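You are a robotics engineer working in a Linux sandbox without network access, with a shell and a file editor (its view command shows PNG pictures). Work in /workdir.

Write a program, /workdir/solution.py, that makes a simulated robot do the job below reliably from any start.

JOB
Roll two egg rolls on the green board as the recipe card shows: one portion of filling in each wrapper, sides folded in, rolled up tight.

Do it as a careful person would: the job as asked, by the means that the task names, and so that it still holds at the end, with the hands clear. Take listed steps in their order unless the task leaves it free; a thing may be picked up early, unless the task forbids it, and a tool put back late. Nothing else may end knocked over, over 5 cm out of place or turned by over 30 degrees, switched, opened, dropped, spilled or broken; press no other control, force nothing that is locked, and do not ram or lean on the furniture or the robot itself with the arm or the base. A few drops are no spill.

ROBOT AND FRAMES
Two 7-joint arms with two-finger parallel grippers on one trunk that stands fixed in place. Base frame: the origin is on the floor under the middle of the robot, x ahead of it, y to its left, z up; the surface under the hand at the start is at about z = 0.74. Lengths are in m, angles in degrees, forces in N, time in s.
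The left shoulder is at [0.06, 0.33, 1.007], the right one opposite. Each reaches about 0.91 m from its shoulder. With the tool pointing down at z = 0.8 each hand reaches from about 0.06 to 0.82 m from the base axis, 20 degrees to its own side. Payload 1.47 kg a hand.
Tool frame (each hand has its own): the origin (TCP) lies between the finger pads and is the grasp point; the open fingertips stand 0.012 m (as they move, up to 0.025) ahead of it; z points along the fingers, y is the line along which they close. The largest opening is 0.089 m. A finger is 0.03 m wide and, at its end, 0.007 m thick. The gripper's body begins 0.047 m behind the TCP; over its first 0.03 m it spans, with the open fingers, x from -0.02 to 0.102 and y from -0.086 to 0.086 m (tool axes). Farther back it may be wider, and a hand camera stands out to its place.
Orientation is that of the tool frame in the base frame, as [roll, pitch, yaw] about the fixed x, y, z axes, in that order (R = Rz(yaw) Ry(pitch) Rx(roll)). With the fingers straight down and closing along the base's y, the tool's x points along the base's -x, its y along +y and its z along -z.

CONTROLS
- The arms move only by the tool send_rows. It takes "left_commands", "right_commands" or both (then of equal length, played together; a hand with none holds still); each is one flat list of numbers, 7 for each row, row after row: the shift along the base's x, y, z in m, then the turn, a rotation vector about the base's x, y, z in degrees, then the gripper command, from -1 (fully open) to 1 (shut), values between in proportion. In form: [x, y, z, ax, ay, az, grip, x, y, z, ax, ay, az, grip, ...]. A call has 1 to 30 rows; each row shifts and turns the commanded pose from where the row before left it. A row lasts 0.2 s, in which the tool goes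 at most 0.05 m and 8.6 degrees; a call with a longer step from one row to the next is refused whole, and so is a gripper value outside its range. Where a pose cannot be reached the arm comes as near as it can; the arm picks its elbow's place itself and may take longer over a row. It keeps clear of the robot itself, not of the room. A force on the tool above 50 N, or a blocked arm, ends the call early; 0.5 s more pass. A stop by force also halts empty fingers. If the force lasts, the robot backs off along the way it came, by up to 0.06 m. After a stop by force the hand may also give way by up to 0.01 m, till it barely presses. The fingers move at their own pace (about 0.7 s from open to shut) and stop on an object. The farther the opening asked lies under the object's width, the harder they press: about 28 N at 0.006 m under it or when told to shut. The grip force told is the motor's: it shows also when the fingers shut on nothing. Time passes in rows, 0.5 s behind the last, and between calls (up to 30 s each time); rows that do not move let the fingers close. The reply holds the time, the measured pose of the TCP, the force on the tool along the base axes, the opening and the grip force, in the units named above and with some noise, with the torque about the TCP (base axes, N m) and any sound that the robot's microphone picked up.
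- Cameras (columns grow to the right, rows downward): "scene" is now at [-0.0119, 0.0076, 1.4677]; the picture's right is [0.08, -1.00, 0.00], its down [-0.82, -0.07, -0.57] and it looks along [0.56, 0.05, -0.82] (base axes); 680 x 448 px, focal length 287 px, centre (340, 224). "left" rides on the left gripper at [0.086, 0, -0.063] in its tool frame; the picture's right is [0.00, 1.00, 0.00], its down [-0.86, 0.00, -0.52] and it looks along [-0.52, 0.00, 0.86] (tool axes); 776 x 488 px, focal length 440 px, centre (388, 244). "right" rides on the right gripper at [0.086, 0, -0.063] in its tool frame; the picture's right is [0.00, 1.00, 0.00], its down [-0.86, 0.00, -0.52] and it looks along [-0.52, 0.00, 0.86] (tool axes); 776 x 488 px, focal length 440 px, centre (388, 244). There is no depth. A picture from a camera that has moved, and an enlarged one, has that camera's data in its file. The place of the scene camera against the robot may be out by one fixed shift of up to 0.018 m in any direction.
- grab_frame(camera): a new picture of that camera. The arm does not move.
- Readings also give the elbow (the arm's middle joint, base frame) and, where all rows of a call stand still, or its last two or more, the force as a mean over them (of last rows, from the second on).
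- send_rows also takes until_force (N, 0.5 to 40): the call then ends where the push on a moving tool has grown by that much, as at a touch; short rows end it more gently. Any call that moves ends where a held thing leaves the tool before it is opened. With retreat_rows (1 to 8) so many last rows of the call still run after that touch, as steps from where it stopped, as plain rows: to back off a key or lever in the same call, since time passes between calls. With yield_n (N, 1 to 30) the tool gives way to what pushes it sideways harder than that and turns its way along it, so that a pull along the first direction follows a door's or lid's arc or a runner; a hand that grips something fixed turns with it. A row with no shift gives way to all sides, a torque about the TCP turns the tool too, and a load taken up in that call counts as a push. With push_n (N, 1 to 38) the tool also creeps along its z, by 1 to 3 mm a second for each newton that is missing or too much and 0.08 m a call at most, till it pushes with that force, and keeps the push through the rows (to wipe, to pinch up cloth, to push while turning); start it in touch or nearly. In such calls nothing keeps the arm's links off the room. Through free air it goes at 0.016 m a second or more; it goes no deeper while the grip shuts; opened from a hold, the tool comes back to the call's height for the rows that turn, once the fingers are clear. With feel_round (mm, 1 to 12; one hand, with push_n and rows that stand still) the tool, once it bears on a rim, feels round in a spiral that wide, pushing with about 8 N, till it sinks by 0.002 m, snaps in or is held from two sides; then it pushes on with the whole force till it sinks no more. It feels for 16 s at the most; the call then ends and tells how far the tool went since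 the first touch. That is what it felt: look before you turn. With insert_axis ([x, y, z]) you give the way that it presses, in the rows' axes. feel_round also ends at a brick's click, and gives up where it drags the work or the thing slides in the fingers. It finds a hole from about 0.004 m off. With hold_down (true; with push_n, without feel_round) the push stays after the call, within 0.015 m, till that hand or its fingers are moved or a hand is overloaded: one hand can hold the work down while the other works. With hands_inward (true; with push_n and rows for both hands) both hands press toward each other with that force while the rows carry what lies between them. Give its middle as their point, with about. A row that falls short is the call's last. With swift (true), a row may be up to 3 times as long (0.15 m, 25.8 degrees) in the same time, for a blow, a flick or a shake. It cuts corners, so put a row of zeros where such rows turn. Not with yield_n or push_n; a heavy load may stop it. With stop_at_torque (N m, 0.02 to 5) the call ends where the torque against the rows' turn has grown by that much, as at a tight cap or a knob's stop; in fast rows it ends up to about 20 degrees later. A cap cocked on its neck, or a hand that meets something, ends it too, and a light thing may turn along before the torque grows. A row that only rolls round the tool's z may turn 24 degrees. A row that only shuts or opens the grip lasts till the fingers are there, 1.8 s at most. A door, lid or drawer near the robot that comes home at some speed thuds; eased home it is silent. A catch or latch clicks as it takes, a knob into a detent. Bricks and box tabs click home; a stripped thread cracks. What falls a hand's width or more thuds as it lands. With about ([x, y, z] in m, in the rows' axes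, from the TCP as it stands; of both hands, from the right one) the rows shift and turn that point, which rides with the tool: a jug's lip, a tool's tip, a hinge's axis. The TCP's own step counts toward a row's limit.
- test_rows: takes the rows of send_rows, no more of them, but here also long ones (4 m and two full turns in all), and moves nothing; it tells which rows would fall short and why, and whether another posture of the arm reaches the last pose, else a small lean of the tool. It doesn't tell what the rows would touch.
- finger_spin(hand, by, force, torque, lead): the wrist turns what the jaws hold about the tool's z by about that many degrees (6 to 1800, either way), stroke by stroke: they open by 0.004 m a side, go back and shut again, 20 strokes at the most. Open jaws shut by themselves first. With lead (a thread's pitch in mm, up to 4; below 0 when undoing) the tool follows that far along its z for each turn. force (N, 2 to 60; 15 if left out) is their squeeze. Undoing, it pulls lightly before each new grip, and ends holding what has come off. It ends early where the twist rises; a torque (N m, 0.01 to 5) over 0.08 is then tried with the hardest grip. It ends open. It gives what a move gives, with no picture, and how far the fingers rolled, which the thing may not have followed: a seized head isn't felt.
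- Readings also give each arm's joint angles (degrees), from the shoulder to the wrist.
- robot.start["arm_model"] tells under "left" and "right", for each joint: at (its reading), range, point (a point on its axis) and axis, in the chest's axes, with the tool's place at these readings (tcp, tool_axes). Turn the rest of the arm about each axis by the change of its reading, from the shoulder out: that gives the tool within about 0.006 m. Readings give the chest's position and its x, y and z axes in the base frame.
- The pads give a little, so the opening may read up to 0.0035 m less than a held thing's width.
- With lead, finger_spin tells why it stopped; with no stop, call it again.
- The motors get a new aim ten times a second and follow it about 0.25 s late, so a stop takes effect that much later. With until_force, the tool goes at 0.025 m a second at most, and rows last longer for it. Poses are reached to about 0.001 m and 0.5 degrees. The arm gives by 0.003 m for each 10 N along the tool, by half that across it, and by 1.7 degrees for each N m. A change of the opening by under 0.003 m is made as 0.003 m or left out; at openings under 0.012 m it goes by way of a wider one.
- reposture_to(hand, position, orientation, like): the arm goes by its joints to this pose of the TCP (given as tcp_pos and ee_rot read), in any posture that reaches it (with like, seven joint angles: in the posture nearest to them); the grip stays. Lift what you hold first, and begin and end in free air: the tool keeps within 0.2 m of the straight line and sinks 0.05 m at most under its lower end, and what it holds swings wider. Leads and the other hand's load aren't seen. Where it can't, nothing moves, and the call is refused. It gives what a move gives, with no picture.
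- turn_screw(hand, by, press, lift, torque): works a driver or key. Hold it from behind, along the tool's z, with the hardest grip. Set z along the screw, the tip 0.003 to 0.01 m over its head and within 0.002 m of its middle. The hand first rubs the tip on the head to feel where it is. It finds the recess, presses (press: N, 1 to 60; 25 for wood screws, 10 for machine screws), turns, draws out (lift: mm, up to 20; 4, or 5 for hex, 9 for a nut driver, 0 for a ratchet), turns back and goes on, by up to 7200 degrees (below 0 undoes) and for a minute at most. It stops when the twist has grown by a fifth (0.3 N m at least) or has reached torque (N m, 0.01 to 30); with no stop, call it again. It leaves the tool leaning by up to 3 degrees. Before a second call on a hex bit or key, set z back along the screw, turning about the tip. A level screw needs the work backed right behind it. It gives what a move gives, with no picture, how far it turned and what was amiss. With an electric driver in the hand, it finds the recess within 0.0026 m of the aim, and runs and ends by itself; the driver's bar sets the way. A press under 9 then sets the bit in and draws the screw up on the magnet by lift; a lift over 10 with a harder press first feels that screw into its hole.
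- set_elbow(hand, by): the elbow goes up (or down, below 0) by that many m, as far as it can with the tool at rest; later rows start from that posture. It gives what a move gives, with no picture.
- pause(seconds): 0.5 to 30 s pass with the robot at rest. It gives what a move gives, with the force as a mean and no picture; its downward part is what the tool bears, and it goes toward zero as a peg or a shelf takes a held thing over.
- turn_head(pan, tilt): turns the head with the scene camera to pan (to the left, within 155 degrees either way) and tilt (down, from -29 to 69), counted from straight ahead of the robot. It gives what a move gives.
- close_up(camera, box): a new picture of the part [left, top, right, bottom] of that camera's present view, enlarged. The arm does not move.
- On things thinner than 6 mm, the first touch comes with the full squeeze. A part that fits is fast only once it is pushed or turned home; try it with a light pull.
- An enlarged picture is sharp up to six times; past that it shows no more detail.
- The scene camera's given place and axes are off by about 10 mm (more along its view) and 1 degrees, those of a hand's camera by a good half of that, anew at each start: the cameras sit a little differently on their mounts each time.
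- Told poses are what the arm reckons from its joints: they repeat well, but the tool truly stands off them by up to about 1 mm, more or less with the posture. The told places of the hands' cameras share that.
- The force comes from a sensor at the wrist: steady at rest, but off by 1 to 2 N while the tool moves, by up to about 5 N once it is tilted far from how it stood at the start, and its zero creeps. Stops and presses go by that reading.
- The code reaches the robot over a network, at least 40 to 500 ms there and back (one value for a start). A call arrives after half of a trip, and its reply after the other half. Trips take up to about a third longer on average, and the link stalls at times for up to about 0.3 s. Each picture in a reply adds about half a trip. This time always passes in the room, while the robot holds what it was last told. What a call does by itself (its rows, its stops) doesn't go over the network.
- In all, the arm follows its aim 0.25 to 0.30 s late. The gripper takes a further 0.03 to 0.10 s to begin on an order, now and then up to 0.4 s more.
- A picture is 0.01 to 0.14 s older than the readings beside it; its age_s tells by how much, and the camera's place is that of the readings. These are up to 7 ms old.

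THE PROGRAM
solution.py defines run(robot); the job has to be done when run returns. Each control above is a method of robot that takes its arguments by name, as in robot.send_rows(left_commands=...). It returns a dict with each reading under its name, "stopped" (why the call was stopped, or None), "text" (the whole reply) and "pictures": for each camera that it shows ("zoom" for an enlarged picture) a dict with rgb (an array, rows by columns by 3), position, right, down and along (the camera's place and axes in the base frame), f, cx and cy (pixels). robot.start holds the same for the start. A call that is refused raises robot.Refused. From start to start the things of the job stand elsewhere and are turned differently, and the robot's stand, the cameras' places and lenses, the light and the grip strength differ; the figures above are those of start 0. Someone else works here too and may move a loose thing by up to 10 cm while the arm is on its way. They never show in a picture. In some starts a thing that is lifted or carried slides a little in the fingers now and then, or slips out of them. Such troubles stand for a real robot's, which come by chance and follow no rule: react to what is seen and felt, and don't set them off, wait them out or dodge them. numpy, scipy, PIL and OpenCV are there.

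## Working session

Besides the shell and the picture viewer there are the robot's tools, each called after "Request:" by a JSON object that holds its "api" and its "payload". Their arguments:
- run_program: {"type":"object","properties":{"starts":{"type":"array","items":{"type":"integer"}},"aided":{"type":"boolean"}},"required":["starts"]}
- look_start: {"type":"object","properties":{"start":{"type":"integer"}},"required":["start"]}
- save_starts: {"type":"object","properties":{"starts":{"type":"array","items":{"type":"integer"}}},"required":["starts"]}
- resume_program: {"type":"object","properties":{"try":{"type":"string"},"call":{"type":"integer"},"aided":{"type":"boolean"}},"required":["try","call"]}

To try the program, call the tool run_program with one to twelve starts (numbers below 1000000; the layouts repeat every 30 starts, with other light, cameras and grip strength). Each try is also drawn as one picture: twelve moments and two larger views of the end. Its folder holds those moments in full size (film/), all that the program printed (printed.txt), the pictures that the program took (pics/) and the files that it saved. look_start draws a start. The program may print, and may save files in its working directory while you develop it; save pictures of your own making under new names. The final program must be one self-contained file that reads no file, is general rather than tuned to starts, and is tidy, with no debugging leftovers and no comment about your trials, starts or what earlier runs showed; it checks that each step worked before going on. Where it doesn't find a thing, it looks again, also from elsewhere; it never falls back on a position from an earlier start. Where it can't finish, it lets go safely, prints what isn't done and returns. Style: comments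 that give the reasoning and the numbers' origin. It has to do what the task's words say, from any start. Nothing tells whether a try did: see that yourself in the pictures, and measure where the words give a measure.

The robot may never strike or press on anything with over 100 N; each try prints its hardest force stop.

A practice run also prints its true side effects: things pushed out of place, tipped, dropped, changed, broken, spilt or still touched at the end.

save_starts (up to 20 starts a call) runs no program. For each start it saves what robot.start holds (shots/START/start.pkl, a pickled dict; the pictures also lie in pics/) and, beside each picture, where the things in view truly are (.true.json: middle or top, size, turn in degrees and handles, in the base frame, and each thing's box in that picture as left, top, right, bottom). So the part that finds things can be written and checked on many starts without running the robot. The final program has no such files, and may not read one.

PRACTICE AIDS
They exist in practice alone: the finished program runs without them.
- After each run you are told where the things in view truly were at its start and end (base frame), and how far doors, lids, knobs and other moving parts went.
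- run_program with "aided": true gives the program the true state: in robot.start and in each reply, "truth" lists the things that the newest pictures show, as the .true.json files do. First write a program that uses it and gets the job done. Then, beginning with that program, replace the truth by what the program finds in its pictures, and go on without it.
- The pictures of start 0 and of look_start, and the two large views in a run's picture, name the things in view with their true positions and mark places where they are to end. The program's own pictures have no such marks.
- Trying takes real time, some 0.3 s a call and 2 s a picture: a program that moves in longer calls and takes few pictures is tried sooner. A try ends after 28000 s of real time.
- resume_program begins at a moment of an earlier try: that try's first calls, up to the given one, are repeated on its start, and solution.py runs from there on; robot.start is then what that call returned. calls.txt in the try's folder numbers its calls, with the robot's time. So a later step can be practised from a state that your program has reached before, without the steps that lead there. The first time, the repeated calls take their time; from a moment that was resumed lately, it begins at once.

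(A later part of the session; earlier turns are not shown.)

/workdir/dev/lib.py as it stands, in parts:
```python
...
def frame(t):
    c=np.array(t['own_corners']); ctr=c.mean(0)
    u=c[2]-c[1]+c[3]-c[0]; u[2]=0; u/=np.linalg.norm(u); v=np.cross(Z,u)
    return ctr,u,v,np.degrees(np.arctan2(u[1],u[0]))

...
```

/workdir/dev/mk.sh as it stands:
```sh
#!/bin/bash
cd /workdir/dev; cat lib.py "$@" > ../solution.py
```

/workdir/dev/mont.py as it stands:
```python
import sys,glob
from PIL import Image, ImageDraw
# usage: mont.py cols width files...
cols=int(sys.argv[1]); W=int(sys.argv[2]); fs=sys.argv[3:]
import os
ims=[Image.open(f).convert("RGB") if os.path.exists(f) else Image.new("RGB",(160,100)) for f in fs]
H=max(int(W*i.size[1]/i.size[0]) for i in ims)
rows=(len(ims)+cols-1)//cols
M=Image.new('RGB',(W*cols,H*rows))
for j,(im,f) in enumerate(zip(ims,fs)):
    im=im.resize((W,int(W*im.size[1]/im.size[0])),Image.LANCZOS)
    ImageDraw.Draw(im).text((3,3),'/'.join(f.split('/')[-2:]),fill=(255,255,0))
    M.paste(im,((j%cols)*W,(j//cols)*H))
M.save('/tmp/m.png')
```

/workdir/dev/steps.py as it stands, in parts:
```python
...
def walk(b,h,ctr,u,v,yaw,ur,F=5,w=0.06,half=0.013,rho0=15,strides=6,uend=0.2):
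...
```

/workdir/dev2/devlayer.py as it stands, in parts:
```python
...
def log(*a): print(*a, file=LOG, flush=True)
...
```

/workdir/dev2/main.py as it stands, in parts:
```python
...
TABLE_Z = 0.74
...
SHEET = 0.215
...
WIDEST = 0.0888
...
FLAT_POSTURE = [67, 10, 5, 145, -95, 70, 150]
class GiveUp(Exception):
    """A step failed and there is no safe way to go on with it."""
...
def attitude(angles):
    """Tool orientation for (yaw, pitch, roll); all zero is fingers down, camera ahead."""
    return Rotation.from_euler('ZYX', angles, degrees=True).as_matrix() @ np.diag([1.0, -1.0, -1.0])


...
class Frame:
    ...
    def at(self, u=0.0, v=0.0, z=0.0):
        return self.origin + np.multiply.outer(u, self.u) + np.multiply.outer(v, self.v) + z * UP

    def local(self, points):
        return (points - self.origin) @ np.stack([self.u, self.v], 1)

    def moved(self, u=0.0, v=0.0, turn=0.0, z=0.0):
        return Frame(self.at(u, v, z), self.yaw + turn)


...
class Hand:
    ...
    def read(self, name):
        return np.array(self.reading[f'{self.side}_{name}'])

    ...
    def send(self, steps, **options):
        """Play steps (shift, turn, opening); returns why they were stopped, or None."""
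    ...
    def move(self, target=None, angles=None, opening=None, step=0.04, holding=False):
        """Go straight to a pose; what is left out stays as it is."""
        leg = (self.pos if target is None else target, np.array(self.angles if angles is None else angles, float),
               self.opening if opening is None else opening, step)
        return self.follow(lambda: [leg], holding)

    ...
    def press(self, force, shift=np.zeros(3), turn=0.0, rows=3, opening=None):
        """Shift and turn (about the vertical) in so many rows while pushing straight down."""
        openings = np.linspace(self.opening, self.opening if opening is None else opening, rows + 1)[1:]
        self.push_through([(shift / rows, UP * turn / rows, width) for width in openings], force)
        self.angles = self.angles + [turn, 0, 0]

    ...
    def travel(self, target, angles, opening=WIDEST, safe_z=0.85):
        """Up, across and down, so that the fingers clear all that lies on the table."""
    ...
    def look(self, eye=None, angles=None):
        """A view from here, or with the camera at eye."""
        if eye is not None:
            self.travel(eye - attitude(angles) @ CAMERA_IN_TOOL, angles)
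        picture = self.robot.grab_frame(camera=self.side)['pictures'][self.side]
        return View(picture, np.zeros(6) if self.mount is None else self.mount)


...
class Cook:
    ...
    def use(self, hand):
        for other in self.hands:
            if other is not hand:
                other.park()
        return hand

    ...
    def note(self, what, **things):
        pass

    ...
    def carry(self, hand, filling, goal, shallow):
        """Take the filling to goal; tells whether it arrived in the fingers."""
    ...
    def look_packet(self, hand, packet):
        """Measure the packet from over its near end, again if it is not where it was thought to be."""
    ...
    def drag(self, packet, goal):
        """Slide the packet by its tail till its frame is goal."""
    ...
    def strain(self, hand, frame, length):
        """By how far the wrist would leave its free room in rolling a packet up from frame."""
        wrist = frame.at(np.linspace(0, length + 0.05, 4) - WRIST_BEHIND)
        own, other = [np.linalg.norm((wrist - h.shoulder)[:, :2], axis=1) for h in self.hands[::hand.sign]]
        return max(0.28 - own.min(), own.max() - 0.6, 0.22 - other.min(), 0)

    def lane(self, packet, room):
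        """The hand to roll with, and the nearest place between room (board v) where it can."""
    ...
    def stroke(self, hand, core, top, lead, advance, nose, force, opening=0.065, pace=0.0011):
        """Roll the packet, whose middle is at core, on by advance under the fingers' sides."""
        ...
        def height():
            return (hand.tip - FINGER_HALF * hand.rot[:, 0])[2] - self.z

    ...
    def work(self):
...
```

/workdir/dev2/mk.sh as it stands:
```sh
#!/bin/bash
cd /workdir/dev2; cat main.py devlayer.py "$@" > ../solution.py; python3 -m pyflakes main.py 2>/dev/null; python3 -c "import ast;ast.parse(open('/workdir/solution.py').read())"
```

View /tmp/m.png

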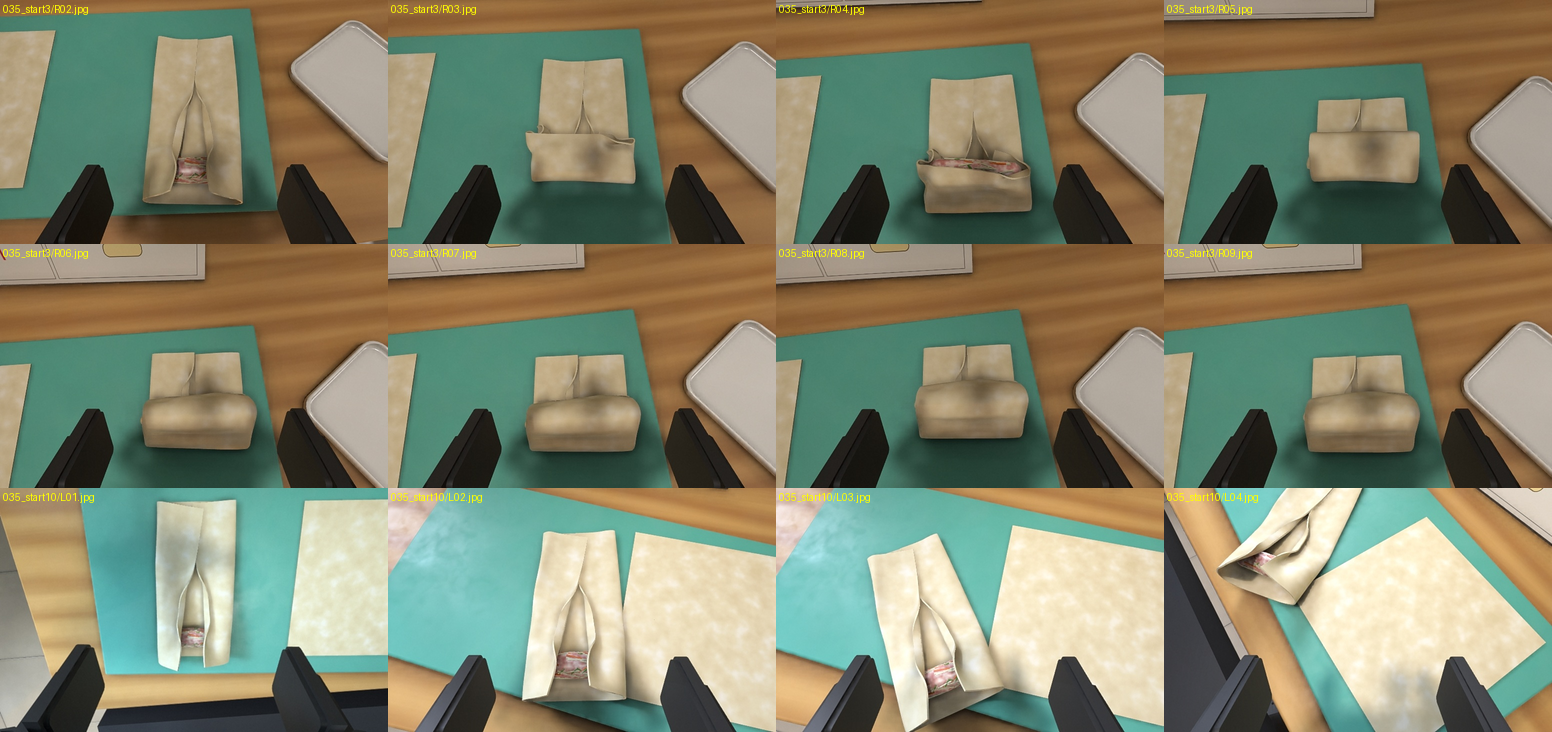

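```bash
cd /workdir/runs; grep -vE "^   \." 035_start10/log.txt | cut -c1-120 | sed -n 3,22p; python3 - <<'E'
import re,glob,numpy as np
rows=[]
for d in glob.glob('/workdir/runs/03[25]_*'):
    part=0
    for l in open(d+'/log.txt'):
        if l.startswith('STROKE'): part=0; kind=l.split()[1]
        if l.startswith('stroke'):
            m=re.search(r'F (\S+) (\S+) (\S+) contact (\S+) \((\S+)\).*core (\S+) z (\S+) tilt (\S+)',l)
            if m and float(m[3])>5: rows.append((kind=='on',part,float(m[4])-float(m[6]),float(m[5]),float(m[1])/float(m[3])))
            part+=1
R=np.array(rows)
for kind in (0,1):
  for lo,hi in ((.014,.03),(.008,.014),(0,.008),(-.01,0),(-.02,-.01)):
    s=R[(R[:,0]==kind)&(R[:,3]>=lo)&(R[:,3]<hi)&(R[:,1]<4)]
    if len(s): print(kind,lo,hi,len(s),'contact-core',np.percentile(s[:,2]*1000,[5,25,50,75,95]).round(1), 'corr w mu',np.polyfit(s[:,4],s[:,2]*1000,1).round(1), 'res %.1f'%np.std(s[:,2]*1000-np.polyval(np.polyfit(s[:,4],s[:,2]*1000,1),s[:,4])))
E
```

```text
sheet #21 miss 0.0007 z 0.7522 err [-0.0006, 0.0002]
filling #24 err [-0.0005, 0.001] yawerr -1.2 tilt 0
grip #27 w 0.0269 g 1.6
sheet #34 miss 0.0005 z 0.7522 err [-0.0006, -0.0003]
placed #34 err [-0.0021, -0.0003] yawerr -0.8 tilt 0 off [0.0023, 0.0015] skew 0.9
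== R
sheet #36 miss 0.0006 z 0.7522 err [-0.0008, 0.0012]
filling #39 err [-0.0013, 0.0009] yawerr -0.8 tilt 1
grip #42 w 0.026 g 9.7
sheet #48 miss 0.0006 z 0.7522 err [-0.0008, 0.0001]
filling #52 err [-0.0005, 0.0016] yawerr -1.0 tilt 1
grip #56 w 0.0252 g 0.1
sheet #62 miss 0.0005 z 0.7522 err [-0.0008, 0.0011]
filling #69 err [-0.0007, 0.0012] yawerr 0.8 tilt 111
grip #73 w 0.026 g 0.1
sheet #79 miss 0.0005 z 0.7522 err [-0.0008, 0.0006]
filling #84 err [-0.0004, 0.0016] yawerr 0.9 tilt 111
grip #88 w 0.0257 g 0.1
sheet #94 miss 0.0005 z 0.7522 err [-0.0007, 0.0011]
filling #99 err [0.0, 0.0017] yawerr 2.2 tilt 111
0 0.014 0.03 14 contact-core [-3.1  0.2  4.5  6.  11.1] corr w mu [51.1  8. ] res 3.1
0 0.008 0.014 19 contact-core [-7.4 -4.   1.   3.   6.8] corr w mu [24.6  1.6] res 5.8
0 0 0.008 19 contact-core [-4.9 -1.   2.   4.5  8.2] corr w mu [30.3  5.7] res 6.0
0 -0.01 0 8 contact-core [-5.6 -2.8  1.5  2.3  9.5] corr w mu [14.   3.3] res 5.4
0 -0.02 -0.01 11 contact-core [-27.5  -3.5   3.    6.   10. ] corr w mu [56.5  7.4] res 8.8
1 0.014 0.03 21 contact-core [ 2.  5.  8. 12. 20.] corr w mu [8.1 8. ] res 6.1
1 0.008 0.014 14 contact-core [-3.7 -2.   0.5  4.  12.2] corr w mu [12.1  2. ] res 5.9
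1 0 0.008 23 contact-core [-5.8  1.   6.   7.  11.9] corr w mu [6.  4.5] res 5.7
1 -0.01 0 17 contact-core [-4.4 -2.   2.   7.  14.2] corr w mu [25.3  6.5] res 5.5
1 -0.02 -0.01 23 contact-core [-4.9 -0.5  2.   4.   9.7] corr w mu [20.3  5.5] res 5.1
```

```bash
cd /workdir/runs; awk '/^filling #39/,/^filling #69/' 035_start10/log.txt | cut -c1-160; ls 035_start10/pics/*.png | sed -n 11,18p; python3 ../dev/mont.py 3 500 $(ls 035_start10/pics/*_right.png | sed -n '6,9p')
```

```text
filling #39 err [-0.0013, 0.0009] yawerr -0.8 tilt 1
   .40 t=101.2 r n=3 - p=[0.5242, -0.2555, 0.8052] F=[-0.5, -0.4, -0.2] w=0.0476 g=0.0  
   .41 t=105.3 r n=17 U p=[0.5242, -0.2555, 0.7725] F=[-0.5, -0.4, 0.0] w=0.0476 g=0.0  
   .42 t=107.0 r n=4 - p=[0.5242, -0.2554, 0.7728] F=[-0.8, -0.4, 0.3] w=0.026 g=9.7  
grip #42 w 0.026 g 9.7
   .43 t=108.0 r n=25 - p=[0.5236, -0.2551, 0.7866] F=[-0.4, -0.5, -0.1] w=0.0269 g=0.1 stopped in row 2 (right hand): the held thing left the tool; 
   .44 t=109.7 r n=3 - p=[0.5237, -0.255, 0.7867] F=[-0.5, -0.6, 0.0] w=0.0449 g=0.0  
   .45 t=111.2 r n=4 - p=[0.5233, -0.2551, 0.847] F=[-0.7, -0.4, -0.1] w=0.0449 g=0.1  
   .46 t=115.7 r n=19 - p=[0.2699, -0.5296, 1.0201] F=[-0.5, -0.1, 0.1] w=0.0887 g=0.1  
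   .47 t=119.7 l n=16 - p=[0.3721, 0.0219, 0.9695] F=[0.2, 0.0, -0.5] w=0.0887 g=0.1  
sheet #48 miss 0.0006 z 0.7522 err [-0.0008, 0.0001]
   .49 t=123.9 l n=16 - p=[0.27, 0.5313, 1.0194] F=[0.0, -0.1, -0.1] w=0.0887 g=0.0  
   .51 t=128.1 r n=15 - p=[0.5197, -0.259, 0.8543] F=[-0.7, -0.6, 0.0] w=0.0887 g=0.1  
filling #52 err [-0.0005, 0.0016] yawerr -1.0 tilt 1
   .53 t=129.8 r n=3 - p=[0.525, -0.255, 0.8051] F=[-0.5, -1.0, -0.1] w=0.0485 g=0.1  
   .54 t=133.9 r n=17 U p=[0.5246, -0.2547, 0.7729] F=[-0.7, -0.3, 0.2] w=0.0485 g=0.1  
   .55 t=135.7 r n=4 - p=[0.5246, -0.2547, 0.7729] F=[-0.8, -0.2, 0.1] w=0.0264 g=0.0  
   .56 t=137.2 r n=3 - p=[0.5246, -0.2547, 0.7729] F=[-0.9, -0.3, 0.2] w=0.0252 g=0.1  
grip #56 w 0.0252 g 0.1
   .57 t=142.9 r n=25 - p=[0.3062, 0.0287, 0.7821] F=[-1.3, -0.4, 0.0] w=0.0252 g=0.1  
   .58 t=144.9 r n=3 - p=[0.3062, 0.029, 0.7825] F=[-1.1, -0.6, 0.0] w=0.0452 g=0.1  
   .59 t=146.4 r n=4 - p=[0.3055, 0.0284, 0.8426] F=[-0.8, -0.2, -0.2] w=0.0452 g=0.0  
   .60 t=151.4 r n=21 - p=[0.2694, -0.5295, 1.0193] F=[-0.7, -0.6, 0.0] w=0.0864 g=0.1  
   .61 t=155.3 l n=16 - p=[0.372, 0.0225, 0.9693] F=[0.2, -0.1, -0.2] w=0.0887 g=0.0  
sheet #62 miss 0.0005 z 0.7522 err [-0.0008, 0.0011]
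   .63 t=159.6 l n=16 - p=[0.2697, 0.5309, 1.0198] F=[0.0, -0.3, 0.0] w=0.0887 g=0.1  
   .64 t=162.3 r n=10 - p=[0.2481, -0.2427, 0.969] F=[-1.1, -0.3, 0.3] w=0.0864 g=0.1  
   .66 t=164.5 r n=6 - p=[0.3789, -0.2542, 0.9684] F=[-1.2, -0.2, 0.1] w=0.0864 g=0.1  
   .68 t=168.8 r n=16 - p=[0.4605, -0.2485, 0.8557] F=[-1.2, -0.4, 0.1] w=0.0864 g=0.1  
filling #69 err [-0.0007, 0.0012] yawerr 0.8 tilt 111
035_start10/pics/028_left.png
035_start10/pics/032_right.png
035_start10/pics/046_left.png
035_start10/pics/049_left.png
035_start10/pics/053_right.png
035_start10/pics/065_left.png
035_start10/pics/067_scene.png
035_start10/pics/069_right.png
```

View /tmp/m.png

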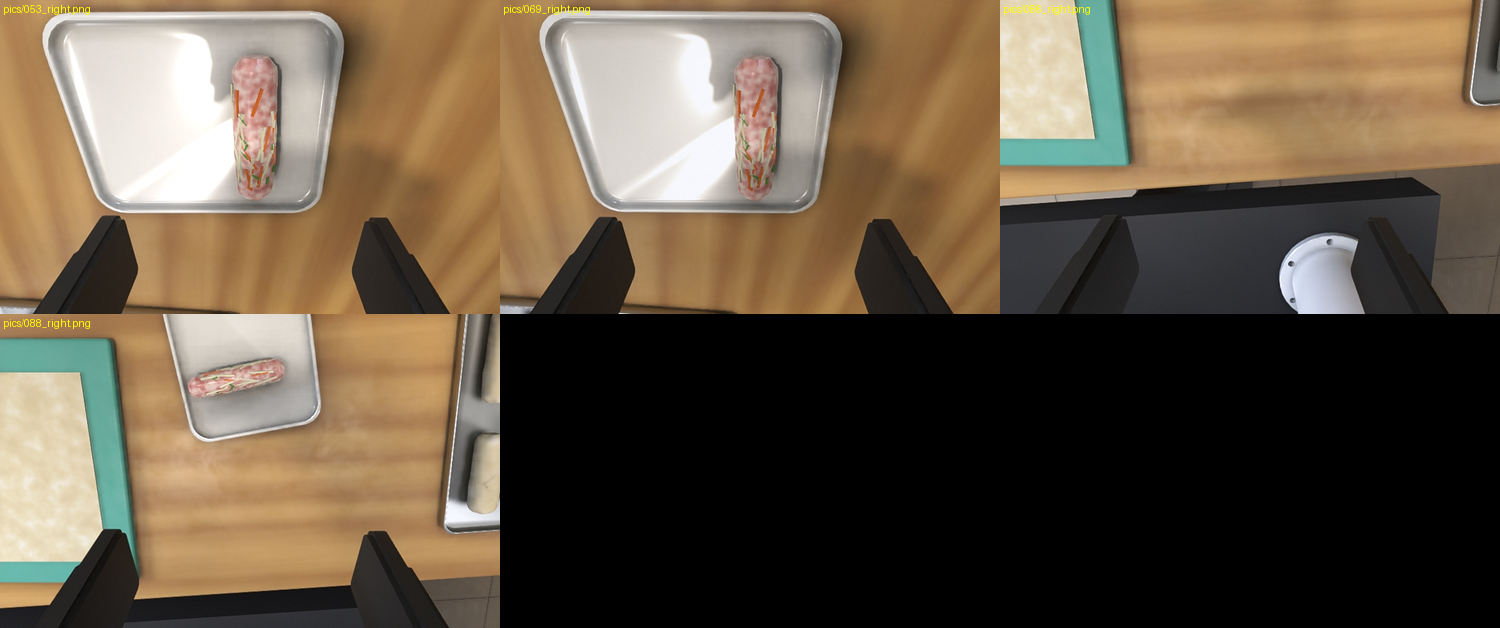

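```bash
cd /workdir/dev2; cat > ed.py <<'E'
class Ed:
    def __init__(s,f='main.py'): s.f=f; s.s=open(f).read()
    def rep(s,a,b):
        assert s.s.count(a)==1,(s.s.count(a),a)
        s.s=s.s.replace(a,b)
    def between(s,a,b,new):
        assert s.s.count(a)==1,(s.s.count(a),a)
        i=s.s.index(a); j=s.s.index(b,i); s.s=s.s[:i]+new+s.s[j:]
    def save(s): open(s.f,'w').write(s.s)
E
python3 - <<'E'
from ed import Ed
e=Ed()
e.rep("(self.survey, -0.1), (self.survey, 0.03)","(self.survey, -0.02), (self.survey, 0.1)")
e.between("        hand.send([(np.zeros(3), np.zeros(3), opening) for opening in (0.0358","    def carry(","""        # The jaws press 10 N harder for each mm, and a filling is soft. So they close by 0.7 mm
        # a time till they feel it, each time from 6 mm wider, as they make no step under 3 mm.
        hand.grip(0.037)
        for opening in np.arange(0.0274, 0.02, -0.0007):
            hand.grip(opening + 0.0062, opening + 0.0031, opening)
            if hand.read('grasp_force') > 0.7:
                self.note('grip', hand=hand)
                return True
        hand.grip(0.045)
        return False

""")
e.rep("hand.send([(np.zeros(3), np.zeros(3), opening) for opening in (0.032, 0.038, 0.045)])","hand.grip(0.032, 0.038, 0.045)")
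e.rep("hand.send([(np.zeros(3), np.zeros(3), 0.016)] * 2)","hand.grip(0.016, 0.016)")
e.rep("hand.send([(np.zeros(3), np.zeros(3), WIDEST)] * 3)","hand.grip(WIDEST, WIDEST, WIDEST)")
e.rep("    def touch(self, depth","""    def grip(self, *openings):
        \"\"\"Stand still and go through these openings, one a row.\"\"\"
        self.send([(np.zeros(3), np.zeros(3), opening) for opening in openings])

    def touch(self, depth""")
e.between("            try:\n                self.reading = self.robot.reposture_to(","        self.flat = not self.flat","""            if not self.reposture(porch, ahead, FLAT_POSTURE):
                self.move(porch, ahead)
""")
e.rep("    def park(self):","""    def reposture(self, target, angles, joints):
        \"\"\"Go by the joints to a pose, in the posture nearest to joints; tells whether it could.\"\"\"
        orientation = Rotation.from_matrix(attitude(angles)).as_euler('xyz', degrees=True)
        try:
            self.reading = self.robot.reposture_to(hand=self.side, position=target.tolist(),
                                                   orientation=orientation.tolist(), like=joints)
        except self.robot.Refused:
            return False
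        self.angles = np.array(angles, float)
        return True

    def park(self):""")
e.between("        if not self.parked:\n","    def look(","""        if not self.parked:
            place = np.array([0.27, 0.53 * self.sign, TABLE_Z + 0.28])
            try:
                self.travel(place, (0, 0, 0), safe_z=TABLE_Z + 0.17)
            except GiveUp:
                if not self.reposture(place, (0, 0, 0), PARKED_POSTURE):
                    raise
            self.parked, self.flat = True, False

""")
e.rep("FLAT_POSTURE = [","PARKED_POSTURE = [0, -45, -30, 140, -20, 80, -20]\nFLAT_POSTURE = [")
e.rep("""        if packet.frame is None:
            raise GiveUp('the wrapper is out of sight')
        self.note('packet', packet=packet)
""","""        if packet.frame is None:
            raise GiveUp('the wrapper is out of sight')
        self.note('packet', packet=packet)
        if packet.length > SHEET + 0.03 or abs(packet.frame.yaw - self.board.yaw) > 40:
            raise GiveUp('the wrapper is out of shape')
""")
e.rep("""        hand.press(force + free[2], rows=4)
        done = sliding = 0
""","""        if height() > 0.02:
            hand.press(force + free[2], rows=4)
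        done = sliding = 0
""")
e.rep("if height() < 0.013 or sliding == 2:","if height() < (0.013 if done else 0.02) or sliding == 2:")
e.between("        for _ in range(9):\n            packet = self.look_packet","    def work(","""        packet = self.look_packet(self.use(hand), packet)
        bias = 0.0
        for _ in range(9):
            far = self.board.local(packet.frame.at(packet.length))[0]
            if far > 0.105 or self.strain(hand, packet.frame, packet.length) > 0.045:
                hand, goal = self.lane(packet, room)
                self.note('lane', hand=hand, frame=goal, length=packet.length)
                self.drag(packet, goal)
                packet = self.look_packet(self.use(hand), packet)
            before = packet.length
            rolled = self.next_stroke(hand, packet, bias)
            packet.frame, packet.length = packet.frame.moved(u=rolled / 2), before - rolled / 2
            packet = self.look_packet(hand, packet)
            if packet.length < 0.062:
                return packet
            if before - packet.length > 0.025:
                bias = 0.0
            else:
                # Fingers set too far back shove the roll at once; too far ahead, they lose it later.
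                bias = np.clip(bias + (0.007 if rolled < 0.03 else -0.004), -0.006, 0.014)
        raise GiveUp('the roll would not close')

    def next_stroke(self, hand, packet, bias):
        if packet.pink is not None and len(packet.pink) > 200:
            core = np.percentile(packet.pink[:, 0], 95) - 0.011
            return self.stroke(hand, packet.frame.moved(u=core + bias), 0.036, -0.003, 0.066, 8, 12)
        core = 0.026
        return self.stroke(hand, packet.frame.moved(u=core + bias), 0.048, -0.004, min(0.076, packet.length - core + 0.012), 8, 12)

""")
e.rep("""                print(f'Not done: the {("right", "left")[index]} roll: {trouble}')
""","""                print(f'Not done: the {("right", "left")[index]} roll: {trouble}')
                limit = -0.09
""")
e.save()
E
cat > x_a.py <<'E'
class X(DevCook):
    def __init__(s, robot):
        super().__init__(robot)
        rng = np.random.default_rng(int(np.array(robot.start['pictures']['scene']['rgb']).sum()) + 3)
        opts = dict(nose=[6, 10], F=[10, 14], l1=[-.001, -.004], l2=[0, -.004], l3=[-.003, -.007])
        flips = {k: rng.integers(2) for k in opts}
        s.P = [{k: v[(flips[k] + i) % 2] for k, v in opts.items()} for i in range(2)]
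    def roll_up(s, packet, room):
        s.p = s.P[s.index]; s.strokes = 0; log('PARAMS', s.p)
        return super().roll_up(packet, room)
    def next_stroke(s, hand, packet, bias):
        p = s.p; s.strokes += 1
        if s.strokes > 5: raise GiveUp('stroke limit')
        if packet.pink is not None and len(packet.pink) > 200:
            core = np.percentile(packet.pink[:, 0], 95) - 0.011
            log('STROKE flip %.3f bias %.3f' % (core, bias))
            return s.stroke(hand, packet.frame.moved(u=core + bias), 0.036, p['l1'], 0.066, p['nose'], p['F'])
        core = 0.027 if packet.length > 0.12 else 0.025
        advance = min(0.076, packet.length - core + 0.012)
        log('STROKE on %.3f bias %.3f' % (advance, bias))
        return s.stroke(hand, packet.frame.moved(u=core + bias), 0.048, p['l2'] if packet.length > 0.12 else p['l3'], advance, p['nose'], p['F'])
COOK = X
E
./mk.sh x_a.py; cat > /workdir/dev2/undef.py <<'E'
import ast,builtins,sys
src=open(sys.argv[1]).read(); t=ast.parse(src)
defined=set(dir(builtins))
for n in ast.walk(t):
    if isinstance(n,(ast.FunctionDef,ast.ClassDef)): defined.add(n.name)
    if isinstance(n,ast.arg): defined.add(n.arg)
    if isinstance(n,ast.Name) and isinstance(n.ctx,ast.Store): defined.add(n.id)
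    if isinstance(n,(ast.Import,ast.ImportFrom)): defined|={(a.asname or a.name).split('.')[0] for a in n.names}
    if isinstance(n,ast.ExceptHandler) and n.name: defined.add(n.name)
print('undefined',{n.id for n in ast.walk(t) if isinstance(n,ast.Name) and isinstance(n.ctx,ast.Load)}-defined)
attrs={n.name for n in ast.walk(t) if isinstance(n,ast.FunctionDef)}|{n.attr for n in ast.walk(t) if isinstance(n,ast.Attribute) and isinstance(n.ctx,ast.Store)}
print('attrs',{n.attr for n in ast.walk(t) if isinstance(n,ast.Attribute) and isinstance(n.value,ast.Name) and n.value.id in('self','hand','packet','plan','view')}-attrs)
used={n.id for n in ast.walk(t) if isinstance(n,ast.Name) and isinstance(n.ctx,ast.Load)}|{n.attr for n in ast.walk(t) if isinstance(n,ast.Attribute) and isinstance(n.ctx,ast.Load)}
print('unused',(attrs|{n.id for n in ast.walk(t) if isinstance(n,ast.Name) and isinstance(n.ctx,ast.Store)})-used)
E
python3 undef.py main.py
```

```text
undefined set()
attrs set()
unused {'_', '__init__', 'run'}
```

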